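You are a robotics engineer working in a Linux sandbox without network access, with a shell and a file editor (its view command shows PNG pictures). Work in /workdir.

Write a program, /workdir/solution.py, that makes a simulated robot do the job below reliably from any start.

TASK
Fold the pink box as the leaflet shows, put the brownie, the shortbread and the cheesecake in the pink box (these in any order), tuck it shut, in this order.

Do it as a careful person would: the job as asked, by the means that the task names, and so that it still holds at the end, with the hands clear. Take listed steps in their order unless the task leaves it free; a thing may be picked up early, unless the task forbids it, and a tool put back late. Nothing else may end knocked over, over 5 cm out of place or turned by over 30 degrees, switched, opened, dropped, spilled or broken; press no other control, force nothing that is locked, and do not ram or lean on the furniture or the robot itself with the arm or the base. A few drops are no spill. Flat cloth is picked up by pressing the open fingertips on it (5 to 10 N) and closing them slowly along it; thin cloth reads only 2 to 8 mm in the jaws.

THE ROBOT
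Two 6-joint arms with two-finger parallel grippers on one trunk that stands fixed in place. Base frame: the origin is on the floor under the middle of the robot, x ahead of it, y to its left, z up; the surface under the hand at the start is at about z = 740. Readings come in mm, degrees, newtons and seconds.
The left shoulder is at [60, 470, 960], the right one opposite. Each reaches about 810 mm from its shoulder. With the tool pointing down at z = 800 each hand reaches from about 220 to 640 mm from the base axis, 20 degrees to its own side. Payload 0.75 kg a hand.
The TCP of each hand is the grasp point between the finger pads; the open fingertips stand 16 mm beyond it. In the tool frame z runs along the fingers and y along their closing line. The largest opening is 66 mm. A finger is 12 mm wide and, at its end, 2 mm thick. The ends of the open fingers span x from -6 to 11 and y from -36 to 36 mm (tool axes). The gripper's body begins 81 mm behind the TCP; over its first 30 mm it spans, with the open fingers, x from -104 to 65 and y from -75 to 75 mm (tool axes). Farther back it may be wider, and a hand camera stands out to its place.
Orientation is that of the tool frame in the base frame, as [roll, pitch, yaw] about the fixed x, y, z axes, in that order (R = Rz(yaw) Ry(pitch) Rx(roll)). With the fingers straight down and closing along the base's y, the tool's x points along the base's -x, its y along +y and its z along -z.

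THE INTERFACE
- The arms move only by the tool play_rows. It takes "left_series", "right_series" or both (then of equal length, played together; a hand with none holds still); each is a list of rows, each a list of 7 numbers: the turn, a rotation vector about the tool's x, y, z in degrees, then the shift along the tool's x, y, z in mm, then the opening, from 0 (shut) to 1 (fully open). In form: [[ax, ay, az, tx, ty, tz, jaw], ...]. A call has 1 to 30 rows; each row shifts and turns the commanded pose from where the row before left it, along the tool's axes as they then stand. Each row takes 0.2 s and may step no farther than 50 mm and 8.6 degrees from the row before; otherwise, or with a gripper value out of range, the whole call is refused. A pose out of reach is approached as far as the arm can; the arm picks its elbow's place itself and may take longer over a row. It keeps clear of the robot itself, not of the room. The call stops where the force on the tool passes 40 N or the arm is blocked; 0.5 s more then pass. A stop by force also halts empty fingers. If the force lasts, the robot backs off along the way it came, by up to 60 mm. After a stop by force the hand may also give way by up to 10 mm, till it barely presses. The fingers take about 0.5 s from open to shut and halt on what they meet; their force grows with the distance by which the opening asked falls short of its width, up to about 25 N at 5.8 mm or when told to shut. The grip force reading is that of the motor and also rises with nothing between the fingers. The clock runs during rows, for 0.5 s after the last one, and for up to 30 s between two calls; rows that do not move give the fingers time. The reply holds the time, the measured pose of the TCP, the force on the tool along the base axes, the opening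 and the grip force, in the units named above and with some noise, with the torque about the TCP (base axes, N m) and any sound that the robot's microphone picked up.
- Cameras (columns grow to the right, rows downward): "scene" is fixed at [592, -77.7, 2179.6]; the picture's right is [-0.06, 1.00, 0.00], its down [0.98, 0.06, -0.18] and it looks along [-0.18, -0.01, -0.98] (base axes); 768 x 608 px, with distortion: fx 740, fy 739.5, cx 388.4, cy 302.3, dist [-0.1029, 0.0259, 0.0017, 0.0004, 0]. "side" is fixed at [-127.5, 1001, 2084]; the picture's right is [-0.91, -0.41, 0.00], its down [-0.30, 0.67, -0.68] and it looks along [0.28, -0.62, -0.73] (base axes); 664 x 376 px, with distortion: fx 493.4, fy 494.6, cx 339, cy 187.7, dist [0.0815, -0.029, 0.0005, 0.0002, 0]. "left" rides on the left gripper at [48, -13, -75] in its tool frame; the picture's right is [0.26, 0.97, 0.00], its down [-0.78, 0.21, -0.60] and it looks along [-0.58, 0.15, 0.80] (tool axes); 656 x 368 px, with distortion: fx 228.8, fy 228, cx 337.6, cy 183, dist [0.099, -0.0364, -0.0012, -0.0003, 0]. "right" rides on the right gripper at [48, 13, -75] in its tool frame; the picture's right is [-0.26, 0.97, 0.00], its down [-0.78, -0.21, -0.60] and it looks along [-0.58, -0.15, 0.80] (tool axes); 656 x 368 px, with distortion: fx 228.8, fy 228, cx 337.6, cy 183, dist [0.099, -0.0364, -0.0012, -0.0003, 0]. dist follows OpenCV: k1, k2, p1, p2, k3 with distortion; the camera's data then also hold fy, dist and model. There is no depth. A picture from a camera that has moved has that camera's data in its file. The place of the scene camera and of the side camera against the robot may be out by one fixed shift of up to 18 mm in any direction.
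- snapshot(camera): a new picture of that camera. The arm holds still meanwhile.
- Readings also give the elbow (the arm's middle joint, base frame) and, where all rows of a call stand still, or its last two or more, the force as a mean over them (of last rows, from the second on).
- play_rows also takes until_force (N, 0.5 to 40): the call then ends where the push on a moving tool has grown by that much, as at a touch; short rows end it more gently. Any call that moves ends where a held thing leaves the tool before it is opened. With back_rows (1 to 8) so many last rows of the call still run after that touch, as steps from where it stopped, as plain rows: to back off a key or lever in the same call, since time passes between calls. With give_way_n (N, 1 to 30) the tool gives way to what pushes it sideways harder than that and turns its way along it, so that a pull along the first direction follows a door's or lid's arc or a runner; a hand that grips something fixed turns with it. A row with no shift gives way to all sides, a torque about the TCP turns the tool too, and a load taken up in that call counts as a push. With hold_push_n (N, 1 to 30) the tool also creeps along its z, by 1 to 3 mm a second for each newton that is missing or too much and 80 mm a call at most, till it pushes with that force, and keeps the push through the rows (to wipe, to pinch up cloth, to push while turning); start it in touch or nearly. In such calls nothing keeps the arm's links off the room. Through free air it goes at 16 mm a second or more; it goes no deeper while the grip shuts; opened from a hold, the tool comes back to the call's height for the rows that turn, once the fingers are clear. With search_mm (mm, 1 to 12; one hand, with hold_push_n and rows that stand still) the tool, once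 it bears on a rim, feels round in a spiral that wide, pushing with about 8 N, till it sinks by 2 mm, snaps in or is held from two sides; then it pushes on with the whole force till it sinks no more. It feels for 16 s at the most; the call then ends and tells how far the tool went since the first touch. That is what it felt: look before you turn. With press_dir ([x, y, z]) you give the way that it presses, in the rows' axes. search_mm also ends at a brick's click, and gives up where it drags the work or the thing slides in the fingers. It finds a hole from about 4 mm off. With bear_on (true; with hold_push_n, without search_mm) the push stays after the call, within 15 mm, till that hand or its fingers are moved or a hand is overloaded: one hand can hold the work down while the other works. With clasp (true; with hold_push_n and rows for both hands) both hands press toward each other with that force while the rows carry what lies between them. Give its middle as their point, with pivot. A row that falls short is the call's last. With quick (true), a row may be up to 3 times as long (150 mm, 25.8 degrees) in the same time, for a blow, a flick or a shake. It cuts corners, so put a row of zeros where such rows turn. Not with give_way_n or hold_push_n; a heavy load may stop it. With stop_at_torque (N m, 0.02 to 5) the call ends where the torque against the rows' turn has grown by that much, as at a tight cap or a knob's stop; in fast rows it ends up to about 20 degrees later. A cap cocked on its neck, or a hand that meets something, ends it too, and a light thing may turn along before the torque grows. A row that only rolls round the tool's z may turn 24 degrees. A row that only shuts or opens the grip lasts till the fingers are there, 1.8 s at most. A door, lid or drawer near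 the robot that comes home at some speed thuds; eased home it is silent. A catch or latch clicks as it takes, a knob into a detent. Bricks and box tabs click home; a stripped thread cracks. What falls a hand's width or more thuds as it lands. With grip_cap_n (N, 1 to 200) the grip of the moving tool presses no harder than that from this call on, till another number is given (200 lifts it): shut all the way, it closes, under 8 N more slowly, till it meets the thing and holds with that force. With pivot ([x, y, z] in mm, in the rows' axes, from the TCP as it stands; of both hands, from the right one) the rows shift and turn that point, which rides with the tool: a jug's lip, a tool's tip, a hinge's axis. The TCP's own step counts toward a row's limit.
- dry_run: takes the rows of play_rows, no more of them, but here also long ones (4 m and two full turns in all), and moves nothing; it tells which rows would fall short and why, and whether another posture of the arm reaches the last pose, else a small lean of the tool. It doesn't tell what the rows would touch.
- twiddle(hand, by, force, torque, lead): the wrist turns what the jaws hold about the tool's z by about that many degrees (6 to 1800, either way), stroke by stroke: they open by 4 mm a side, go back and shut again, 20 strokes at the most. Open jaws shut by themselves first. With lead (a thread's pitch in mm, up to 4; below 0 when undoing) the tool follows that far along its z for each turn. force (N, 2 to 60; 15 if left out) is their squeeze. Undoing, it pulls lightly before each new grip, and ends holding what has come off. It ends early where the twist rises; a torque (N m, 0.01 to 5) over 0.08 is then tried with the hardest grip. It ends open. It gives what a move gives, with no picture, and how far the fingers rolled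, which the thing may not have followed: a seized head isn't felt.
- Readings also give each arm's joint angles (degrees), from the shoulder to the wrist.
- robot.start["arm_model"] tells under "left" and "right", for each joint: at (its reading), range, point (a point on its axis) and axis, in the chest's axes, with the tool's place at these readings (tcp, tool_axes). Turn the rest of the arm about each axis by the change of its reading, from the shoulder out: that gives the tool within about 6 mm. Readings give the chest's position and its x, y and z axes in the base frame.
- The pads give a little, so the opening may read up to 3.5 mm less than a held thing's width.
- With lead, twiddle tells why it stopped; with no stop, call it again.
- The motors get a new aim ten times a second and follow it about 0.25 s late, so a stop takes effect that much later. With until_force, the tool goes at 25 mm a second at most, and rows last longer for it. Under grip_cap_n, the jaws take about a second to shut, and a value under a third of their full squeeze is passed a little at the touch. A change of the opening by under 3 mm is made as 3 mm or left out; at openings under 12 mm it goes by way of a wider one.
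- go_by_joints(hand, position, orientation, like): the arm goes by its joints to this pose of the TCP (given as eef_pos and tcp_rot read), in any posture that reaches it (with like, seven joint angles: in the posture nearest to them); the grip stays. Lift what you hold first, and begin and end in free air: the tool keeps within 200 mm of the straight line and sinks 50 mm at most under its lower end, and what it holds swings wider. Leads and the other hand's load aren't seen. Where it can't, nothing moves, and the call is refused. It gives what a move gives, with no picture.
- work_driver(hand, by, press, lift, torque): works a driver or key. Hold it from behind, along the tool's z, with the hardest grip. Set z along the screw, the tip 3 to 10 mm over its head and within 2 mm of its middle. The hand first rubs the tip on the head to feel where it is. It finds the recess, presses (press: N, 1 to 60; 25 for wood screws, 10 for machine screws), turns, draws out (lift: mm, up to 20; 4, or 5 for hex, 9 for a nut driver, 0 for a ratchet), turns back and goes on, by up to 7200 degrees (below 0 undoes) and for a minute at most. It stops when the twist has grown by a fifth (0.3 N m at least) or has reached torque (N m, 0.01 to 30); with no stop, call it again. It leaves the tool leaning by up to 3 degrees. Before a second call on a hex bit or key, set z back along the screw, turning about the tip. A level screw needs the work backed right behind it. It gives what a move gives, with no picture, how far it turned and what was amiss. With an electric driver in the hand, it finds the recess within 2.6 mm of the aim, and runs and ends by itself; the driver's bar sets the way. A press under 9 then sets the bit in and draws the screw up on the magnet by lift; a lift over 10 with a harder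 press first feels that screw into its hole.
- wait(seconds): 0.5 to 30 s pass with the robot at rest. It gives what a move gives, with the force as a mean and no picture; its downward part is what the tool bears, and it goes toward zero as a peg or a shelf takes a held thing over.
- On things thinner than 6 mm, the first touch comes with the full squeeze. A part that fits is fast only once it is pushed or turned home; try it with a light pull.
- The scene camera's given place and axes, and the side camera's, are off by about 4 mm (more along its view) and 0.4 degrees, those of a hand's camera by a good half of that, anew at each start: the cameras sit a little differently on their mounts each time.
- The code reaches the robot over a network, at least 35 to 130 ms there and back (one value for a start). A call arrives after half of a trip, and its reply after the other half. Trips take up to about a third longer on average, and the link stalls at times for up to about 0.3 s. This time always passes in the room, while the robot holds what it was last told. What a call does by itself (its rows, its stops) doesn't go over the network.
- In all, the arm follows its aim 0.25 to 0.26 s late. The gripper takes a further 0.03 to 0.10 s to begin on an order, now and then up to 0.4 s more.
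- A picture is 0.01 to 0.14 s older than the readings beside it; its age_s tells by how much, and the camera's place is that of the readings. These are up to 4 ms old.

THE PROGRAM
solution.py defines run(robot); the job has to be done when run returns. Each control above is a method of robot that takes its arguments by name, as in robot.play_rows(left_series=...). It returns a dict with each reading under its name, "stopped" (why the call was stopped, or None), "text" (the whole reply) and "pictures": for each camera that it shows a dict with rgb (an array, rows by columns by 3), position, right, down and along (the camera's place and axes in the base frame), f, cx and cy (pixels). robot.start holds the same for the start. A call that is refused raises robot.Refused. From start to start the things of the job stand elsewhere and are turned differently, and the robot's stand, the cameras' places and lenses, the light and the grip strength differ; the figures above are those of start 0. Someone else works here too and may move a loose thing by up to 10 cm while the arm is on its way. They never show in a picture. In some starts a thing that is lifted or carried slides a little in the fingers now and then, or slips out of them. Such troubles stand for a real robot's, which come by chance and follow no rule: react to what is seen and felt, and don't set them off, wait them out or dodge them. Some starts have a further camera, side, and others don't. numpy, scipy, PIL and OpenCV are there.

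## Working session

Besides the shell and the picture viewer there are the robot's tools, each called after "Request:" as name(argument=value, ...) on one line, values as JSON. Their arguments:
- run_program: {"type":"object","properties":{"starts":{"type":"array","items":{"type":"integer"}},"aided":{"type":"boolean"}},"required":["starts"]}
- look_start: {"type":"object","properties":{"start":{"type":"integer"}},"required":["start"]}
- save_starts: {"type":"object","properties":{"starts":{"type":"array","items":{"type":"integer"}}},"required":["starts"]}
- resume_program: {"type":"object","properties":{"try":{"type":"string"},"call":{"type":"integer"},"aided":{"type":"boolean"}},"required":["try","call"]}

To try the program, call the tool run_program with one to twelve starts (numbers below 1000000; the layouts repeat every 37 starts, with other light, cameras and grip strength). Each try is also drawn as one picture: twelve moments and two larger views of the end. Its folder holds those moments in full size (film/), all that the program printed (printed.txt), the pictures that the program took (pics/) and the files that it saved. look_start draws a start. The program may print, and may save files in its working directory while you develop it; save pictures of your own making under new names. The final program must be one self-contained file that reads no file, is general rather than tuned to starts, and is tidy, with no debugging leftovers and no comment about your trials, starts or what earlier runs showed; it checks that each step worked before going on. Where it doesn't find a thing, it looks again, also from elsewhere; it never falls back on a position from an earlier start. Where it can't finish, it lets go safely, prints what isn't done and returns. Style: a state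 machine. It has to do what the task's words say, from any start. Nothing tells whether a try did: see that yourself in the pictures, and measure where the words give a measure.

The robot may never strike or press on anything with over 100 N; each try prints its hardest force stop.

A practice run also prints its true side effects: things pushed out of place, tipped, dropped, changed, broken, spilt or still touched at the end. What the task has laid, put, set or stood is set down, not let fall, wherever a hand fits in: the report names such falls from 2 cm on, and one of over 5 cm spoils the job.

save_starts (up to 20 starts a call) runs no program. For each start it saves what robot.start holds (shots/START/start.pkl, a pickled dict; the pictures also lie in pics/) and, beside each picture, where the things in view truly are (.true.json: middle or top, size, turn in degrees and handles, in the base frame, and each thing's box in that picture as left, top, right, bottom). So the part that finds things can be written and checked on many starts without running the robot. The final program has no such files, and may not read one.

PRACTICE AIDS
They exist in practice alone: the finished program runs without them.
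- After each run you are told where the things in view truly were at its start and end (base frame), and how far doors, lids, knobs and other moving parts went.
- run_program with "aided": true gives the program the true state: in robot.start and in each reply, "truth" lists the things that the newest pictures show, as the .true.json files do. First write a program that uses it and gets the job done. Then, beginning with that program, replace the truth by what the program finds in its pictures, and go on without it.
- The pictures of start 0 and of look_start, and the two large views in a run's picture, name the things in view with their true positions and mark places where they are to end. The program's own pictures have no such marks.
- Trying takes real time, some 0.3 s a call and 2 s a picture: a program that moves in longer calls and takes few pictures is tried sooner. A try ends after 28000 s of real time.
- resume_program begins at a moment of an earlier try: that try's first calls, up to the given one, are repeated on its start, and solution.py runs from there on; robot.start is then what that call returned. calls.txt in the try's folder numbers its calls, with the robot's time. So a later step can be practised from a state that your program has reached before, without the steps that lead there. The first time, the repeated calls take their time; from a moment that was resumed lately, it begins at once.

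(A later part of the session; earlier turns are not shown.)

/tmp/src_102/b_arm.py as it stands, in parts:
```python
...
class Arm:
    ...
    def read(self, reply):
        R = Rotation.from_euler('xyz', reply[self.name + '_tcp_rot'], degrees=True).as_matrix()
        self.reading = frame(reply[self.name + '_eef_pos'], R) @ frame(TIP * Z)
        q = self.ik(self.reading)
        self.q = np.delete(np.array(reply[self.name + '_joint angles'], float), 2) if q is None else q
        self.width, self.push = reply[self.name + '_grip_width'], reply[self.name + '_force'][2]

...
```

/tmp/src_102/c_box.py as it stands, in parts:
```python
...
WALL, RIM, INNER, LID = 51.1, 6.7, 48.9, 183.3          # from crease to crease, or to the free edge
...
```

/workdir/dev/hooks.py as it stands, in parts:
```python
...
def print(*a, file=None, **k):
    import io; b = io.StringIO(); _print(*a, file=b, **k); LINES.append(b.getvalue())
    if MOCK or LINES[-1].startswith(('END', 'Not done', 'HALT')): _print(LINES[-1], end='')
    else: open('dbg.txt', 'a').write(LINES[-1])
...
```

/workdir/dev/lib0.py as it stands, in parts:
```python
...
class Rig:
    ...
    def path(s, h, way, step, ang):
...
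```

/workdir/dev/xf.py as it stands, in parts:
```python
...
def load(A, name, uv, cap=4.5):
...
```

```bash
cd /workdir; for d in runs/102_start* runs/105_start*; do echo $d $(sed -n '/bend_lid/,$p' $d/dbg.txt | grep -v '^Done' | sed -E 's/^ +> [0-9]+ [0-9]+s ([a-z_]+).*/\1/; s/^ +look [0-9]+ flap \[[^]]*\]//; s/ERR.*//' | tr '\n' '|'); done
```

```text
runs/102_start102 bend_lid| BW=51 LID=46 FL=61 nbe=88 |tuck| BW=91 LID=88 FL=92 |
runs/102_start116 bend_lid| BW=51 LID=45 FL=59 fbe=90 |tuck| BW=89 LID=89 FL=91 |
runs/102_start117 bend_lid| BW=50 LID=43 FL=60 |tuck| BW=87 LID=89 FL=90 fbe=89 |press_lid| LID=93 FL=87 |press_lid| FL=86 |
runs/102_start136 bend_lid| BW=52 LID=49 FL=60 fbe=89 nbe=88 |tuck| BW=90 LID=85 FL=94 |press_lid| LID=90 FL=90 |
runs/102_start69 bend_lid| BW=52 LID=46 FL=58 fbe=89 |tuck| BW=89 LID=87 FL=92 |
runs/102_start70 bend_lid| BW=52 LID=49 FL=59 |tuck| BW=90 LID=90 FL=90 |
runs/102_start71 bend_lid| BW=52 LID=49 FL=60 fbe=88 nbe=89 |tuck| BW=91 LID=84 FL=94 |press_lid| LID=90 FL=90 |
runs/102_start72 bend_lid| BW=52 LID=49 FL=60 fbe=88 |tuck| BW=89 LID=84 FL=94 |press_lid| LID=90 FL=90 |press_lid| FL=90 |
runs/102_start73 bend_lid| BW=52 LID=47 FL=62 |tuck| BW=90 LID=89 FL=91 |
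runs/102_start78 bend_lid| BW=52 LID=49 FL=62 fbe=89 nbe=88 |tuck| BW=87 LID=87 FL=91 |press_lid| LID=92 FL=87 |
runs/102_start87 bend_lid| BW=51 LID=46 FL=60 fbe=89 nbe=88 |tuck| BW=90 LID=87 FL=92 |
runs/102_start91 bend_lid| BW=51 LID=48 FL=62 |tuck| BW=89 LID=90 FL=90 |
runs/105_start111 bend_lid| BW=51 LID=48 FL=60 fbe=89 |tuck| BW=87 LID=89 FL=90 |press_lid| LID=93 FL=87 |press_lid| FL=86 |
runs/105_start112 bend_lid| BW=52 LID=50 FL=62 fbe=89 |tuck| BW=87 LID=84 FL=91 |press_lid| LID=93 FL=86 |
runs/105_start113 bend_lid| BW=52 LID=50 FL=59 fbe=90 |tuck| BW=87 LID=87 FL=91 |press_lid| LID=92 FL=88 |
runs/105_start114 bend_lid| BW=52 LID=49 FL=62 |tuck| BW=88 LID=93 FL=86 |
runs/105_start115 bend_lid| BW=52 LID=47 FL=62 nbe=88 |tuck| BW=87 LID=86 FL=91 |press_lid| LID=92 FL=87 |
runs/105_start118 bend_lid| BW=51 LID=46 FL=61 fbe=90 |tuck| BW=86 LID=88 FL=90 |press_lid| LID=93 FL=86 |
runs/105_start119 bend_lid| BW=52 LID=51 FL=62 fbe=89 |tuck| BW=87 LID=87 FL=91 |press_lid| LID=93 FL=87 |
runs/105_start120 bend_lid| BW=52 LID=47 FL=60 |tuck| BW=87 LID=86 FL=91 |press_lid| LID=94 FL=86 |
runs/105_start121 bend_lid| BW=52 LID=49 FL=57 |tuck| BW=87 LID=89 FL=90 |press_lid| LID=93 FL=87 |press_lid| FL=86 |
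runs/105_start122 bend_lid| BW=51 LID=48 FL=60 |tuck| BW=87 LID=88 FL=90 |press_lid| LID=93 FL=87 |
runs/105_start123 bend_lid| BW=53 LID=53 FL=52 |tuck| BW=87 LID=87 FL=91 |press_lid| LID=94 FL=86 |
runs/105_start125 bend_lid| BW=51 LID=48 FL=60 fbe=89 |tuck| BW=87 LID=87 FL=91 |press_lid| LID=92 FL=87 |press_lid| FL=87 |
```

```bash
cd /workdir; cat > dev/tk.py <<'EOF'
import sys,re; sys.path.insert(0,'/workdir/dev'); from lg import *
run=sys.argv[1]; L=open(f'/workdir/runs/{run}/dbg.txt').read()
a=int(re.findall(r'> (\d+) \d+s tuck',L)[-1])+int(sys.argv[2]) if len(sys.argv)>2 else 0
for d in pickle.load(open(f'/workdir/runs/{run}/dyn.pkl','rb')):
    if a<=d['n']:
        T=d['truth']; g=lambda n:T.get('pink box '+n,{}).get('now',np.nan); l,r=d['arms']['left'],d['arms']['right']; b=T.get('pink box')
        print(d['n'],'BW %.1f LID %.1f FL %.1f'%(g('back wall'),g('lid'),g('lid flap')),'L',np.round(l['pos']),np.round(l['F']),'R',np.round(r['pos']),np.round(r['F']),b and b['centre'])
EOF
python3 dev/tk.py 102_start70 24; echo; python3 dev/tk.py 105_start111 24 | head -32
```

```text
972 BW 85.6 LID 73.6 FL 59.3 L [377. 143. 852.] [ 4. -3. -2.] R [376. -62. 816.] [-3. -3.  1.] [369.0, 24.0, 741.0]
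973 BW 85.5 LID 74.1 FL 108.0 L [379. 109. 832.] [-2.  5.  2.] R [378. -63. 816.] [-0. -1.  2.] [370.0, 21.0, 741.0]
974 BW 86.3 LID 80.0 FL 108.7 L [377. 110. 810.] [0. 1. 3.] R [377. -62. 813.] [-3. -7.  1.] [370.0, 20.0, 741.0]
975 BW 86.3 LID 80.1 FL 108.7 L [377. 110. 810.] [1. 1. 3.] R [377. -62. 813.] [-4. -6.  2.] [370.0, 20.0, 741.0]
976 BW 86.3 LID 80.1 FL 107.6 L [377. 110. 810.] [1. 0. 2.] R [377. -62. 813.] [-4. -6.  3.] [369.0, 20.0, 741.0]
977 BW 86.6 LID 80.1 FL 107.4 L [377. 111. 809.] [-0.  1.  2.] R [377. -62. 812.] [ 0. -3.  6.] [369.0, 20.0, 741.0]
978 BW 86.6 LID 80.1 FL 107.3 L [377. 111. 809.] [0. 1. 2.] R [377. -62. 812.] [ 2. -3.  6.] [369.0, 20.0, 741.0]
979 BW 86.8 LID 80.2 FL 107.5 L [376. 111. 809.] [1. 2. 2.] R [377. -62. 812.] [ 3. -1.  7.] [369.0, 20.0, 741.0]
980 BW 90.5 LID 78.5 FL 114.2 L [376. 111. 808.] [0. 2. 0.] R [376. -58. 812.] [-2. -9.  7.] [369.0, 20.0, 741.0]
981 BW 90.5 LID 78.8 FL 114.3 L [376. 112. 808.] [-1.  1. -1.] R [377. -58. 812.] [-0. -3.  6.] [369.0, 20.0, 741.0]
982 BW 90.3 LID 80.0 FL 114.9 L [376. 112. 808.] [ 0.  2. -0.] R [376. -58. 811.] [5. 0. 8.] [369.0, 20.0, 741.0]
983 BW 90.2 LID 80.5 FL 114.5 L [376. 112. 807.] [0. 1. 0.] R [376. -58. 810.] [ 3. -1.  8.] [368.0, 19.0, 741.0]
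984 BW 90.1 LID 81.4 FL 114.0 L [376. 112. 807.] [-1.  2. -1.] R [374. -59. 810.] [ 2. -3. 10.] [367.0, 19.0, 741.0]
985 BW 90.1 LID 89.0 FL 91.1 L [376. 168. 861.] [ 5. -4. -2.] R [369. -60. 802.] [2. 0. 4.] [365.0, 17.0, 741.0]
986 BW 90.1 LID 89.7 FL 90.5 L [376. 169. 861.] [ 3. -2. -2.] R [362. -97. 867.] [ 5.  6. -2.] [364.0, 17.0, 741.0]
987 BW 90.1 LID 89.7 FL 90.5 L [376. 169. 861.] [ 3. -2. -1.] R [ 271. -474. 1011.] [ 4. -0.  0.] [364.0, 17.0, 741.0]
988 BW 90.1 LID 89.7 FL 90.5 L [378. 138. 985.] [ 2. -1. -2.] R [ 270. -475. 1011.] [3. 1. 1.] [364.0, 17.0, 741.0]
990 BW 90.1 LID 89.7 FL 90.5 L [ 356.   62. 1015.] [-3.  4. -1.] R [ 270. -475. 1010.] [2. 0. 1.] [364.0, 17.0, 741.0]
991 BW 90.1 LID 89.7 FL 90.5 L [ 354.   52. 1019.] [-1.  2. -1.] R [ 270. -475. 1010.] [ 2.  1. -0.] [364.0, 17.0, 741.0]
994 BW nan LID nan FL 90.5 L [ 284.  472. 1015.] [ 3. -1.  2.] R [ 269. -475. 1010.] [ 2.  1. -0.] [364.0, 17.0, 741.0]

1168 BW 88.0 LID 72.4 FL 60.4 L [369. 142. 850.] [ 3. -2. -3.] R [371. -53. 812.] [0. 2. 2.] [368.0, 29.0, 741.0]
1169 BW 85.8 LID 76.7 FL 108.0 L [371. 107. 830.] [-2.  6.  2.] R [372. -55. 812.] [2. 0. 2.] [368.0, 25.0, 741.0]
1170 BW 86.9 LID 82.3 FL 108.5 L [369. 109. 808.] [-1.  2.  2.] R [374. -51. 810.] [-5. -8.  3.] [369.0, 24.0, 741.0]
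1171 BW 86.9 LID 82.5 FL 107.9 L [368. 109. 808.] [-1.  2.  2.] R [374. -51. 809.] [-6. -8.  3.] [369.0, 24.0, 741.0]
1172 BW 86.8 LID 82.6 FL 107.5 L [368. 109. 808.] [-1.  3.  0.] R [374. -51. 809.] [5. 3. 0.] [369.0, 24.0, 741.0]
1173 BW 86.7 LID 82.7 FL 107.2 L [368. 109. 808.] [-1.  2.  3.] R [374. -51. 809.] [ 4. -0. -2.] [369.0, 24.0, 741.0]
1174 BW 86.7 LID 82.7 FL 106.4 L [368. 109. 808.] [-0.  2.  2.] R [373. -52. 809.] [ 3.  1. -1.] [368.0, 23.0, 741.0]
1175 BW 87.2 LID 82.2 FL 107.6 L [368. 109. 807.] [-0.  3.  2.] R [372. -51. 809.] [ 5.  1. -1.] [368.0, 24.0, 741.0]
1176 BW 90.5 LID 79.3 FL 115.7 L [368. 110. 807.] [ 1.  3. -0.] R [372. -46. 812.] [-6. -9.  5.] [368.0, 25.0, 741.0]
1177 BW 90.5 LID 80.1 FL 116.9 L [368. 110. 807.] [-0.  2.  0.] R [373. -46. 810.] [ 2. -2.  8.] [368.0, 25.0, 741.0]
1178 BW 90.5 LID 80.2 FL 116.8 L [368. 110. 806.] [ 0.  2. -0.] R [372. -46. 810.] [ 2. -1.  7.] [368.0, 25.0, 741.0]
1179 BW 89.4 LID 81.8 FL 115.8 L [368. 110. 806.] [-0.  3. -0.] R [372. -47. 810.] [-0. -6.  7.] [368.0, 25.0, 741.0]
1180 BW 89.1 LID 82.3 FL 115.2 L [368. 110. 806.] [ 0.  3. -0.] R [372. -47. 810.] [-2. -6.  8.] [368.0, 25.0, 741.0]
1181 BW 87.7 LID 88.2 FL 90.5 L [366. 166. 860.] [ 3. -2. -3.] R [370. -47. 806.] [ 0. -3.  3.] [368.0, 25.0, 741.0]
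1182 BW 87.3 LID 89.1 FL 89.6 L [366. 167. 860.] [ 3. -2. -3.] R [362. -83. 870.] [ 5.  6. -2.] [367.0, 25.0, 741.0]
1183 BW nan LID 89.1 FL 89.6 L [366. 167. 860.] [ 2. -2. -2.] R [ 276. -471. 1010.] [4. 2. 2.] [367.0, 25.0, 741.0]
1184 BW nan LID 89.1 FL 89.6 L [378. 142. 980.] [ 0.  0. -2.] R [ 275. -471. 1010.] [3. 1. 0.] [367.0, 25.0, 741.0]
1186 BW nan LID 89.1 FL 89.6 L [ 358.   69. 1009.] [-3.  4. -1.] R [ 275. -471. 1009.] [2. 2. 0.] [367.0, 25.0, 741.0]
1187 BW nan LID 89.1 FL 89.6 L [ 354.   59. 1015.] [-4.  5. -2.] R [ 274. -471. 1009.] [ 1. -0.  0.] [367.0, 25.0, 741.0]
1190 BW nan LID 89.1 FL 89.6 L [368.  98. 842.] [ 1. -2.  2.] R [ 274. -472. 1009.] [2. 1. 1.] [367.0, 25.0, 741.0]
1191 BW nan LID 89.1 FL 89.6 L [372.  99. 843.] [ 0.  0. -3.] R [ 274. -472. 1009.] [2. 1. 1.] [367.0, 25.0, 741.0]
1192 BW nan LID 89.1 FL 89.6 L [373.  99. 845.] [ 3. -4. -2.] R [ 274. -472. 1009.] [ 2.  0. -1.] [367.0, 25.0, 741.0]
1193 BW nan LID 89.1 FL 89.6 L [372. 100. 845.] [ 4. -5. -2.] R [ 274. -472. 1009.] [ 1. -0.  1.] [367.0, 25.0, 741.0]
1194 BW nan LID 89.1 FL 89.6 L [373. 100. 845.] [ 3. -5. -1.] R [ 274. -472. 1009.] [ 1.  0. -0.] [367.0, 25.0, 741.0]
1195 BW nan LID 92.7 FL 87.0 L [372. 101. 808.] [ 0. -1.  3.] R [ 274. -472. 1009.] [1. 1. 1.] [367.0, 25.0, 741.0]
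1196 BW nan LID 92.8 FL 86.9 L [374. 101. 852.] [-0.  0. -3.] R [ 274. -472. 1009.] [1. 0. 0.] [367.0, 25.0, 741.0]
1197 BW nan LID 92.8 FL 86.9 L [382. 147. 983.] [ 0. -1. -3.] R [ 274. -472. 1009.] [ 2.  0. -0.] [367.0, 25.0, 741.0]
1199 BW nan LID 92.8 FL 86.9 L [ 361.   75. 1013.] [-4.  6. -2.] R [ 274. -472. 1009.] [ 1.  0. -0.] [367.0, 25.0, 741.0]
1200 BW nan LID 92.8 FL 86.9 L [ 357.   65. 1017.] [-3.  4. -2.] R [ 274. -472. 1009.] [1. 1. 0.] [367.0, 25.0, 741.0]
1203 BW nan LID 92.8 FL 86.9 L [373. 103. 846.] [-0.  1.  2.] R [ 274. -472. 1009.] [2. 0. 0.] [367.0, 25.0, 741.0]
1204 BW nan LID 92.8 FL 86.9 L [374. 102. 847.] [-2.  4.  1.] R [ 274. -472. 1009.] [1. 1. 0.] [367.0, 25.0, 741.0]
1205 BW nan LID 92.8 FL 86.9 L [375. 100. 847.] [-0.  1.  1.] R [ 274. -472. 1009.] [ 0.  1. -0.] [367.0, 25.0, 741.0]
```

```bash
cd /workdir; cat src/*.py > solution.py; python3 -m py_compile solution.py; awk 'length>120' solution.py | head; wc solution.py; cat src/a_geometry.py; sed -n 45,110p src/c_box.py; grep -n "open(\|pickle\|truth\|imwrite\|TODO\|debug" solution.py
```

```text
  2067  12564 100725 solution.py
"""Folds the pink box as the leaflet shows, puts the three cakes in it and tucks it shut.

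The job is a state machine (class Job). Each state looks at the work, does one stroke on it and looks again;
it is left only when the pictures show that its step is done. Units: mm, degrees, newtons, seconds.
"""
import re
from collections import Counter, namedtuple
from functools import partial
from itertools import product

import cv2
import numpy as np
from scipy.optimize import least_squares
from scipy.spatial.transform import Rotation

TABLE = 740.


class Trouble(Exception):
    """A stroke could not be finished."""


# ------------------------------------------------------------------------------------------------ geometry
inv, norm = np.linalg.inv, np.linalg.norm
X, Y, Z = np.eye(3)


def cos(angle):
    return np.cos(np.radians(angle))


def sin(angle):
    return np.sin(np.radians(angle))


def polar(length, angle):
    return length * np.array([cos(angle), sin(angle)])


def heading(vector):
    return np.degrees(np.arctan2(vector[1], vector[0]))


def wrap(angle, period=360.):
    return (angle + period / 2) % period - period / 2


def unit(vector):
    return vector / (norm(vector, axis=-1, keepdims=True) + 1e-12)


def sweep(start, end, step):
    """Values from start to end, both included, at most `step` apart."""
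    return np.linspace(start, end, int(np.ceil(abs(end - start) / step)) + 1)


def rotm(degrees):
    return cv2.Rodrigues(np.radians(degrees, dtype=float))[0]


def rotvec(R):
    return np.degrees(Rotation.from_matrix(R).as_rotvec())


def Ry(angle):
    c, s = cos(angle), sin(angle)
    return np.array([[c, 0, s], [0, 1, 0], [-s, 0, c]])


def Rz(angle):
    c, s = cos(angle), sin(angle)
    return np.array([[c, -s, 0], [s, c, 0], [0, 0, 1]])


def frame(p=(0, 0, 0), R=np.eye(3)):
    T = np.eye(4)
    T[:3, :3], T[:3, 3] = R, p
    return T


def on_table(x, y, turn):
    return frame((x, y, TABLE), Rz(turn))


def place_of(T):
    return np.array([T[0, 3], T[1, 3], heading(T[:, 0])])


def apply(T, points):
    return np.asarray(points, float) @ T[:3, :3].T + T[:3, 3]


def twist(x):
    return frame(x[:3], rotm(x[3:]))


def untwist(T):
    return np.r_[T[:3, 3], rotvec(T[:3, :3])]


def raised(T, height):
    return frame(height * Z) @ T


def between(A, B, t):
    return frame(A[:3, 3] + t * (B[:3, 3] - A[:3, 3]), A[:3, :3] @ rotm(t * rotvec(A[:3, :3].T @ B[:3, :3])))


def shell(bounds, step):
    """Points on the faces of a block."""
    grid = np.stack(np.meshgrid(*[sweep(low, high, step) for low, high in bounds], indexing='ij'), -1)
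    outside = np.ones(grid.shape[:3], bool)
    outside[1:-1, 1:-1, 1:-1] = False
    return grid[outside]


def off_block(points, bounds):
    """Distance of each point from a block; negative inside it."""
    low, high = np.array(bounds, float).T
    beyond = np.maximum(low - points, points - high)
    return norm(np.maximum(beyond, 0), axis=-1) + np.minimum(beyond.max(-1), 0)
        panels[name + ' wing'] = Panel('lid', (0, 87.2 * v), (0, v), wing * (1, v))
        for end, u in (('front', 1), ('back', -1)):
            panels['%s %s ear' % (name, end)] = Panel(name + ' side', (93.2 * u, 0), (u, 0), ear * (u, v))
    return panels


PANELS = cut_blank()
CREASES = list(PANELS)[1:]
ROLLED = {'front': 90, 'rim': 86, 'inner': 93, 'near front ear': 90, 'far front ear': 90}       # the finished front
UNROLLED = {'front': 56, 'rim': 12, 'inner': 98, 'near front ear': 85, 'far front ear': 85}     # and sprung open again


def unfolded(angles):
    """Where each panel lies in the box frame, for these crease angles."""
    poses = {}
    for name, panel in PANELS.items():
        poses[name] = poses[panel.parent] @ panel.hinge(angles.get(name, 0.)) if panel.parent else np.eye(4)
    return poses


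def card_points(angles):
    return np.vstack([apply(pose, PANELS[name].points) for name, pose in unfolded(angles).items()])


def cake_block(name):
    length, width, height = CAKES[name]
    return (-length / 2, length / 2), (-width / 2, width / 2), (0, height)


class Room:
    """What is known of the box, of the cakes and of what the hands must keep clear of."""
    PLATFORM = ((-300, 180), (-800, 800), (0, 832))          # the robot's own stand

    def __init__(self):
        self.box = None                                      # pose of the box frame
        self.angles = dict.fromkeys(CREASES, 0.)
        self.expected = {}                                   # angles that a stroke should have left, not yet seen
        self.cakes = {}                                      # pose of each cake, at the middle of its foot
        self.missed_at = np.zeros(2)                         # where a hand last failed to see its cake
        self.leaflet = None                                  # pose of the middle of its foot, and half its width
        self.table_from = None                               # the table is known to reach this near the robot

    def shapes(self):
        """The box's angles if the last stroke worked, and if it did not."""
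        return [{**self.angles, **self.expected}] + [self.angles] * bool(self.expected)

    def standing_card(self):
        points = np.vstack([card_points(angles) for angles in self.shapes()])
        return apply(self.box, points[points[:, 2] > 7]) if self.box is not None else np.zeros((0, 3))

    def cake_points(self, but=None):
        return np.vstack([np.zeros((0, 3))] + [apply(pose, shell(cake_block(name), 8))
                                               for name, pose in self.cakes.items() if name != but])

    def off_leaflet(self, points):
        if self.leaflet is None:
            return np.inf
        pose, half = self.leaflet
        x, y, z = apply(inv(pose), points).T
        return np.max([.85 * (.6 * z - x), abs(y) - half, z - 300], 0).min()

    def off_fixtures(self, points):
        return min(off_block(points, self.PLATFORM).min(), self.off_leaflet(points))
```

```bash
cd /workdir; cat src/d_sight.py src/d_tfit.py
```

```text
# ------------------------------------------------------------------------------------------------ sight
# Colour of each cake's top against the table's: log of red, then of green and blue over red.
CAKE_TINTS = {'cheesecake': (0, -.8, .18), 'shortbread': (.34, .24, .39), 'brownie': (-.43, .025, .46)}
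TINT_SPREAD = np.array([.3, .09, .22])
SIGHT = np.array([-sin(17), 0, cos(17)])        # the middle of what the open fingers leave free, in tool axes


def camera_pose(picture):
    axes = np.stack([picture['right'], picture['down'], picture['along']], 1)
    return frame(picture['position'], Rotation.from_matrix(axes).as_matrix())


def viewing(arm, eye, target, looks):
    """Hand pose that has the camera at `eye` and the target in its free field."""
    R = hand((0, 0, 0), looks)[:3, :3]
    axis = np.cross(R @ SIGHT, unit(target - eye))
    R = rotm(unit(axis) * np.degrees(np.arcsin(min(1, norm(axis))))) @ R
    return frame(eye - R @ arm.mount[:3, 3], R)


class View:
    """One picture with the pose of its camera. Its colours are split into shares of pink card, wood and grey."""

    def __init__(self, picture, arm=None):
        self.arm, self.q = arm, arm and arm.q
        self.pose = arm.pose @ arm.mount if arm else camera_pose(picture)
        self.focal = np.array([picture['f'], picture.get('fy', picture['f'])])
        self.centre = np.array([picture['cx'], picture['cy']])
        self.distortion = picture.get('dist', np.zeros(5))
        self.rgb = cv2.GaussianBlur(picture['rgb'].astype(np.float32), (0, 0), .7)
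        r, g, b = np.moveaxis(self.rgb + 2, -1, 0)
        self.table_colour = self.typical((b < .66 * g) & (r > 1.3 * g) & (r > 45), (130, 80, 32))
        pink = self.typical((b > .85 * g) & (r > 1.2 * g) & (r > 90), (190, 130, 135))
        self.shares = self.rgb @ inv(np.array([pink, self.table_colour, (128, 128, 128)])).astype(np.float32)
        self.pink, self.wood, self.grey = np.moveaxis(self.shares, -1, 0).copy()
        self.free = np.ones_like(self.pink)                  # 0 where the fingers hide the room

    def typical(self, mask, usual):
        return np.median(self.rgb[mask][::3], 0) if mask.sum() > 1500 else np.array(usual, np.float32)

    def pixels(self, points, pose=None):
        p = apply(inv(self.pose if pose is None else pose), points)
        x, y = np.moveaxis(np.clip(p[..., :2] / np.maximum(p[..., 2:], 1e-3), -1.9, 1.9), -1, 0)
        k1, k2, p1, p2, k3 = self.distortion
        r2 = np.minimum(x * x + y * y, 3.2)
        gain = 1 + r2 * (k1 + r2 * (k2 + r2 * k3))
        return self.centre + self.focal * np.stack([x * gain + 2 * p1 * x * y + p2 * (r2 + 2 * x * x),
                                                    y * gain + 2 * p2 * x * y + p1 * (r2 + 2 * y * y)], -1)

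    @staticmethod
    def sample(image, pixels):
        return cv2.remap(image, pixels.astype(np.float32), None, cv2.INTER_LINEAR)

    def plan(self, image, xs, ys, z):
        """The image laid out on a level plane, its rows at xs and its columns at ys."""
        return self.sample(image, self.pixels(np.stack(np.broadcast_arrays(xs[:, None], ys, z), -1)))

    def cast(self, points, z):
        """Where the camera sees these points against a level plane."""
        eye = self.pose[:3, 3]
        return (eye + (points - eye) * (z - eye[2]) / (points[:, 2:] - eye[2]))[:, :2]

    def tint(self):
        """Colours against the wood's, half of it that nearby, so that glare and shade count for less."""
        weight = np.float32((self.wood > .45) & (self.wood > 3 * abs(self.pink)) & (self.wood > self.grey))[..., None]
        size = int(60 * self.focal[0] / (self.pose[2, 3] - TABLE))
        sums = np.dstack([self.rgb * weight, weight])
        sums = cv2.blur(cv2.blur(sums, (size, size)), (size, size)) + np.float32([*self.table_colour, 1])
        t = np.log((self.rgb + 4) / (sums[..., :3] / sums[..., 3:] + 4))
        return t - t[..., :1] * np.float32([0, 1, 1])

    def is_pink(self):
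        return (self.pink > .3) & (self.pink > 1.5 * self.wood) & (self.pink > self.grey)

    def is_wood(self):
        return (self.wood > .25) & (self.wood > 2 * abs(self.pink)) & (self.wood > 1.5 * self.grey)


def window(centre, reach, size, mm):
    """Where to sample a plan, so that a stencil of this half size can slide as far as `reach` from `centre`."""
    return [middle + mm * np.arange(-size - half // mm, size + half // mm + 1) for middle, half in zip(centre, reach)]


def best_match(plan, xs, ys, stencils):
    """Slides each stencil over the plan. Gives the best score, its place and its key."""
    found = []
    for key, stencil in stencils.items():
        _, score, _, (column, row) = cv2.minMaxLoc(cv2.matchTemplate(plan, stencil, cv2.TM_CCORR))
        found.append((score, xs[row + len(stencil) // 2], ys[column + len(stencil) // 2], key))
    return max(found)


def edge_field(plan, faint):
    """Two channels that tell how plainly, and which way, an edge runs through each point of a plan."""
    dx, dy = np.gradient(np.atleast_3d(plan), axis=(0, 1))
    xx, yy, xy = (cv2.GaussianBlur((a * b).sum(-1), (0, 0), .8) for a, b in ((dx, dx), (dy, dy), (dx, dy)))
    return np.dstack([xx - yy, 2 * xy]) / (xx + yy + faint ** 2)[..., None]


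def painted(outlines, size, mm):
    """A square stencil that is 1 inside these outlines."""
    stencil = np.zeros((2 * size + 1, 2 * size + 1), np.uint8)
    for outline in outlines:
        cv2.fillPoly(stencil, [np.int32(np.round(16 * (outline[:, ::-1] / mm + size)))], 1, shift=4)
    return stencil.astype(np.float32)


def find_box(view, angles, centre, reach, turns, mm=4.):
    """Rough pose of the box by its outline, or None."""
    faces = [apply(pose, PANELS[name].face) for name, pose in unfolded(angles).items()]
    stencils = {}
    for turn in turns:
        pose = on_table(*centre, turn)
        stencil = painted([view.cast(apply(pose, face), TABLE) - centre for face in faces], int(420 / mm), mm)
        stencils[turn] = stencil / stencil.sum()
    xs, ys = window(centre, reach, int(420 / mm), mm)
    score, *place = best_match(view.plan(np.float32(view.is_pink()) - view.is_wood(), xs, ys, TABLE), xs, ys, stencils)
    return on_table(*place) if score > .55 else None


def find_cake(view, name, centre, reach, foot=TABLE, mm=1., least=1.05):
    """Pose of a cake by the colour and the edges of its top, or None."""
    length, width, height = CAKES[name]
    size, stencils = int(52 / mm), {}
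    xs, ys = window(centre, reach, size, mm)
    tint, own = view.plan(view.tint(), xs, ys, foot + height) / TINT_SPREAD, CAKE_TINTS[name] / TINT_SPREAD
    share = np.clip(tint @ own / (own @ own), 0, 1.3)
    likeness = np.minimum(share, 1) * np.exp(-(norm(tint - share[..., None] * own, axis=-1) / 2) ** 4)
    edges = edge_field(view.plan(np.log(view.rgb + 12), xs, ys, foot + height), .015 * mm)
    grid = mm * np.stack(np.mgrid[-size:size + 1, -size:size + 1], -1)
    for turn in np.arange(0, 90 if length == width else 180, 2. * mm):
        beyond = abs(grid @ Rz(turn)[:2, :2]) - (length / 2, width / 2)
        outside = beyond.max(-1)
        top, ring, rim = outside < -2, abs(outside - 6) < 4, np.exp(-(outside / mm) ** 2)
        across = rim / rim.sum() * np.sign(beyond[..., 0] - beyond[..., 1])
        stencils[turn] = np.float32(np.dstack([top / top.sum() - .25 * ring / ring.sum(),
                                               across * cos(2 * turn), across * sin(2 * turn)]))
    pictured = cv2.erode(view.plan(np.ones_like(view.pink), xs, ys, foot + height), np.ones((7, 7))) > .99
    plan = np.where(pictured[..., None], np.dstack([likeness, edges]), (.5, 0, 0))
    score, x, y, turn = best_match(np.float32(plan), xs, ys, stencils)
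    return frame((x, y, foot), Rz(turn)) if score > least else None


def find_leaflet(view, mm=3.):
    """The foot of the leaflet, which is the near edge of a large white patch: its pose and half its length."""
    xs, ys = np.arange(420, 790, mm), np.arange(-700, 350, mm)
    tint = view.tint()
    white = view.plan(np.float32((tint[..., 0] > -.1) & (tint[..., 1] > .3) & (tint[..., 2] > .95)), xs, ys, TABLE)
    white = cv2.morphologyEx(np.uint8(white > .5), cv2.MORPH_CLOSE, np.ones((5, 5), np.uint8))
    white = cv2.morphologyEx(white, cv2.MORPH_OPEN, np.ones((3, 3), np.uint8))
    patches = [patch for patch in cv2.findContours(white, cv2.RETR_EXTERNAL, cv2.CHAIN_APPROX_NONE)[0]
               if np.ptp(patch[:, 0, 0]) * mm > 150]
    if not patches:
        return None
    hull = cv2.convexHull(min(patches, key=lambda patch: patch[:, 0, 1].min()))
    corners = cv2.approxPolyDP(hull, 2, True)[:, 0, ::-1] * mm + (xs[0], ys[0])
    a, b = max(zip(corners, np.roll(corners, -1, 0)), key=lambda edge: edge[1][1] - edge[0][1])
    pose = on_table(*(a + b) / 2, heading(b - a) - 90)
    return pose, norm(b - a) / 2 + 5


# ------------------------------------------------------------------------------------------------ fitting the box
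PINK, WOOD, CUT = range(3)                      # what a ray meets: a face, no card, or a grey cut edge


def line_of(name):
    """A panel and those that it hangs from."""
    return [name] + line_of(PANELS[name].parent) if name else []


def slabs():
    """Each panel as a convex slab: its bounding planes with their looks, and short pieces of its edges."""
    planes, looks, pieces = np.tile([0., 0, 0, -1], (len(PANELS), 9, 1)), np.full((len(PANELS), 9), PINK), []
    for i, (name, panel) in enumerate(PANELS.items()):
        planes[i, :2] = (0, 0, -1, 0), (0, 0, 1, -CARD)
        creases = [PANELS[other] for other in CREASES if name in (other, PANELS[other].parent)]
        corners = np.insert(panel.outline, 2, 0, 1)
        for j, (a, b) in enumerate(zip(corners, np.roll(corners, -1, 0)), 2):
            along, count = unit(b - a), round(norm(b - a) / 7)
            planes[i, j] = *np.cross(along, Z), -np.cross(along, Z) @ a
            if all(abs(((a + b) / 2 - crease.pivot) @ crease.out) > .1 for crease in creases):
                looks[i, j] = CUT
            pieces += [(i, *a + (b - a) * (k + .5) / count + z * Z, *along) for k in range(count) for z in (0, CARD)]
    pieces = np.array(pieces)
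    return planes, looks, pieces[:, 0].astype(int), pieces[:, 1:4], pieces[:, 4:]


PLANES, LOOKS, EDGE_PANEL, EDGE_POINT, EDGE_WAY = slabs()
MOVES_WITH = np.array([[crease in line_of(name) for crease in CREASES] for name in PANELS])


def trace(poses, eye, rays):
    """What each ray meets first: its look, its panel and its distance."""
    planes = np.float32(PLANES @ inv(frame(-eye) @ poses)).transpose(1, 0, 2)
    slopes = planes[..., :3] @ np.float32(rays.T) + 1e-9
    reach = -planes[..., 3:] / slopes
    entry = np.where(slopes < 0, reach, 0)
    depth = entry.max(0)
    depth[(depth > np.where(slopes > 0, reach, np.inf).min(0)) | (depth == 0)] = np.inf
    panel, ray = depth.argmin(0), np.arange(len(rays))
    depth, missed = depth[panel, ray], np.isinf(depth[panel, ray])
    return np.where(missed, WOOD, LOOKS[panel, entry[:, panel, ray].argmax(0)]), np.where(missed, -1, panel), depth


Edges = namedtuple('Edges', 'panel point gain offset strength weight')


def match_edges(view, camera, poses, radius):
    """Seeks each piece of edge that should show in a picture, up to `radius` pixels to either side of its place."""
    turn, eye = poses[EDGE_PANEL, :3, :3], camera[:3, 3]
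    point = np.einsum('nij,nj->ni', turn, EDGE_POINT) + poses[EDGE_PANEL, :3, 3]
    way = np.einsum('nij,nj->ni', turn, EDGE_WAY)
    pixel, ray = norm(point - eye, axis=1) / view.focal[0], unit(point - eye)
    across = np.cross(way, ray)
    weight, across = np.minimum(1, 1.3 * norm(across, axis=1) / pixel), unit(across) * pixel[:, None]
    (_, brink), _, (_, top) = Room.PLATFORM
    i = np.flatnonzero((ray @ camera[:3, 2] > .5) & (view.sample(view.free, view.pixels(point[None], camera))[0] > .9)
                       & (np.minimum(point[:, 0], view.cast(point, top)[:, 0]) > brink + 10))
    look, panel, depth = (part.reshape(2, -1) for part in trace(
        poses, eye, unit(np.vstack([(point - eye + side * across)[i] for side in (-.7, .7)]))))
    own = panel == EDGE_PANEL[i]
    shows = (look[0] != look[1]) & own.any(0) & (own | (depth > pixel[i] * view.focal[0] - 4)).all(0)
    i, look = i[shows], look[:, shows]
    if not len(i):
        return Edges(i, point[i], point[i], *np.zeros((3, 0)))
    steps = np.arange(-radius - 2, radius + 2.1)
    lines = point[i, None] + steps[:, None] * across[i, None]
    pixels = [view.pixels(lines + along * way[i, None], camera) for along in (-2.4, 0, 2.4)]
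    shares = np.mean([view.sample(view.shares, line) for line in pixels], 0)
    gains, losses = (sign * (shares[:, 2:] - shares[:, :-2])[np.arange(len(i)), :, side]
                     for sign, side in zip((1, -1), look[::-1]))
    light = cv2.blur(abs(shares).sum(-1), (5, 1))[:, 1:-1] + .1
    step = (gains + losses) / light * (view.sample(view.free, pixels[1])[:, 1:-1] > .9)
    best = 1 + (np.minimum(step, .7 + .1 * step) * (1 - .3 * abs(steps[1:-1]) / radius))[:, 1:-1].argmax(1)
    before, peak, after = (step[np.arange(len(i)), best + k] for k in (-1, 0, 1))
    offset = steps[best + 1] + np.clip(.5 * (before - after) / np.minimum(before + after - 2 * peak, -.01), -1, 1)
    strength = np.clip((peak - .15) / .35, 0, 1)
    return Edges(EDGE_PANEL[i], point[i], across[i] / pixel[i, None] ** 2, offset, strength, weight[i])


class Fit:
    """Fits the folded blank to pictures. Its figures are the box's place, the creases' angles and, for each picture,
    a twist that takes the camera to where it truly was. Each has a guess and a spread."""
    ANGLES = slice(3, 3 + len(CREASES))

    def __init__(self, views, box, angles, place_spread, angle_spread, camera_spread):
        self.views = views
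        self.x = self.guess = np.r_[place_of(box), [angles[name] for name in CREASES], np.zeros(6 * len(views))]
        self.spread = np.r_[place_spread, angle_spread, np.tile(np.repeat(camera_spread, 3), len(views))]
        self.information = np.diag(self.spread ** -2.)

    def angles(self, x):
        return dict(zip(CREASES, x[self.ANGLES]))

    def seen_angles(self):
        """The fitted angles. Creases that the pictures tell little about keep their guess; nearly flat is flat."""
        seen = (np.diag(inv(self.information)) < .8) | (self.spread > 10)
        angles = self.angles(np.where(seen, self.x, self.guess))
        return {name: angle * (abs(angle) > 1.5) for name, angle in angles.items()}

    def poses(self, x):
        return on_table(*x[:3]) @ np.array(list(unfolded(self.angles(x)).values()))

    def cameras(self, x):
        return [view.pose @ twist(own) for view, own in zip(self.views, x[self.ANGLES.stop:].reshape(-1, 6))]

    def edges(self, x, radius):
        poses = self.poses(x)
        return [match_edges(view, camera, poses, radius) for view, camera in zip(self.views, self.cameras(x))]

    def surprise(self, x):
        return norm((x - self.guess) / self.spread) ** 2

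    def support(self, x, within=1.5):
        """For each panel, how much of its edges is found in place, and how much should show."""
        edges = Edges(*map(np.concatenate, zip(*self.edges(x, np.ceil(within)))))
        found = edges.strength / (1 + (edges.offset / within) ** 4)
        return [np.bincount(edges.panel, edges.weight * share, len(PANELS)) for share in (found, 1)]

    def worth(self, x, within=1.5):
        found, due = self.support(x, within)
        return found.sum() - .3 * due.sum()

    def direction(self, changes):
        step = np.zeros(len(self.x))
        step[self.ANGLES] = [changes.get(name, 0) for name in CREASES]
        return step

    def possible(self, x):
        return x[self.ANGLES].min() > -8 and x[self.ANGLES].max() < 112

    def cover(self, steps, mm=4., size=150):
        """Moves along these steps, coarsely and then finely, till the outline covers most pink and least wood."""
        middle, around = self.x[:2], mm * np.arange(-size, size + 1)
        plans = [view.plan(view.free * np.clip(2 * (view.pink - view.wood), -1, 1) * (view.is_pink() | view.is_wood()),
                           middle[0] + around, middle[1] + around, TABLE) for view in self.views]

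        def covered(x):
            faces = [apply(pose, panel.face) for pose, panel in zip(self.poses(x), PANELS.values())]
            return sum(np.vdot(plan, painted([view.cast(face, TABLE) - middle for face in faces], size, mm))
                       for view, plan in zip(self.views, plans)) * mm ** 2 / 150 - self.surprise(x)

        best = covered(self.x)
        for scale, step in product((16, 16, 8, 8, 4, 4, 2, 2), steps):
            for x in filter(self.possible, [self.x + k * scale * step for k in (-2, -1, 1, 2)]):
                best, self.x = max((best, self.x), (covered(x), x), key=lambda choice: choice[0])

    def scan(self, name):
        """Sets a crease to the angle at which most of the edges are found."""
        now = self.angles(self.x)[name]
        turns = [turn for turn in np.arange(-108, 109, 4) if -3 < now + turn < 104 or not turn]
        self.x = max((self.x + self.direction({name: turn}) for turn in turns),
                     key=lambda x: self.worth(x, 2.5) - self.surprise(x) / 2)

    def refine(self, radii):
        """Gauss-Newton steps on the edges that are found within each of these radii in turn."""
        for radius in radii:
            poses, cameras, rows = self.poses(self.x), self.cameras(self.x), []
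            axes = [X, Y, Z] + [pose[:3, :3] @ np.cross(PANELS[name].out, Z) for pose, name in zip(poses[1:], CREASES)]
            pivots = [apply(pose, panel.pivot) for pose, panel in zip(poses, PANELS.values())]
            found = self.edges(self.x, radius)
            for k, (camera, edges) in enumerate(zip(cameras, found)):
                def turning(pivot):
                    return np.radians(np.cross(edges.point - pivot, edges.gain))

                turns = np.stack([turning(pivot) @ axis for pivot, axis in zip(pivots, axes[2:])], 1)
                own = -np.hstack([edges.gain @ camera[:3, :3], turning(camera[:3, 3]) @ camera[:3, :3]])
                rows.append(np.hstack([edges.gain[:, :2], turns[:, :1], turns[:, 1:] * MOVES_WITH[edges.panel],
                                       np.kron(np.eye(len(cameras))[k], own)]))
            J, edges = np.vstack(rows), Edges(*map(np.concatenate, zip(*found)))
            step, prior = np.zeros(len(self.x)), self.spread ** -2.
            for scale in np.maximum(.8, radius * np.array([.7, .5, .35, .25, .25])):
                weight = edges.weight * edges.strength / (1 + ((edges.offset - J @ step) / scale) ** 2) / scale ** 2
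                self.information = J.T * weight @ J + np.diag(prior)
                step = np.linalg.solve(self.information, J.T @ (weight * edges.offset) + prior * (self.guess - self.x))
            self.x = self.x + step


def fit_box(views, box, angles, loose):
    """Fits the box from a guess in which the loose creases may be far out."""
    spread = [30 if name in loose and name != 'rim' else 3 if angles[name] else .05 for name in CREASES]
    fit = Fit(views, box, angles, (40, 40, 10), spread, (.7, .15))
    loose = [name for name in CREASES if name in loose and name != 'rim']
    fit.cover([*np.eye(3, len(fit.x)) * [[1], [1], [.3]],
               *(fit.direction({name: .3 if name in ('back', 'lid') else 1}) for name in loose)])
    fit.refine((8, 5))
    for name in loose:
        if name not in ('back', 'lid'):
            fit.scan(name)
    fit.refine((5, 3, 2, 2))
    return fit


def best_fit(views, box, shapes, loose):
    return max((fit_box(views, box, angles, loose) for angles in shapes), key=lambda fit: fit.worth(fit.x))


def sight_blank(view, box):
    """The flat blank's pose in the camera's frame with its covariance, or None."""
    fit = Fit([view], box, dict.fromkeys(CREASES, 0), [.001] * 3, [.001] * len(CREASES), (10, 5))
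    fit.refine((30, 24, 18, 12, 8, 5, 3, 2, 2))
    found, due = map(sum, fit.support(fit.x))
    if found > max(30, .5 * due):
        return view, inv(fit.cameras(fit.x)[0]) @ box, inv(fit.information)[-6:, -6:]


def calibrate(arms, sightings, box):
    """Sets the arms' joint offsets and camera seats so that their sightings of the blank agree; gives its pose."""
    spread = np.r_[np.tile([1, .6, .6, 2, 2, 2.5, 2, 2, 2, .3, .3, .3], 2), 30, 30, 1, 5]
    weights = [np.linalg.cholesky(inv(.5 * covariance + np.diag([.4] * 3 + [.08] * 3) ** 2)).T
               for _, _, covariance in sightings]

    def moved(x):
        return frame(box[:3, 3] + x[24:27], Rz(x[27]) @ box[:3, :3])

    def misfit(scaled):
        x, misses = scaled * spread, []
        for (view, seen, _), weight in zip(sightings, weights):
            own = x[12 * arms.index(view.arm):][:12]
            camera = view.arm.fk(view.q + own[:6]) @ view.arm.given_mount @ twist(own[6:])
            misses.append(weight @ untwist(inv(camera) @ moved(x) @ inv(seen)))
        return np.concatenate(misses + [scaled])

    x = least_squares(misfit, np.zeros(28), loss='soft_l1', f_scale=2).x * spread
    for arm, own in zip(arms, x[:24].reshape(2, 12)):
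        motors = arm.ik(arm.goal) - arm.offset
        arm.offset, arm.mount = own[:6], arm.given_mount @ twist(own[6:])
        arm.aim = arm.aim._replace(point=arm.aim.point._replace(pose=arm.fk(motors + arm.offset)))
    return on_table(*place_of(moved(x)))
```

```bash
cd /workdir; cat src/*.py | cmp - solution.py && md5sum solution.py; cp solution.py /tmp/final_a.py; rm -rf /tmp/src_105; cp -r src /tmp/src_105; ls runs | grep -E 'start2[0-9][0-9]'
```

```text
a67abed4c0e55b46868ab546d8d1d622  solution.py
```

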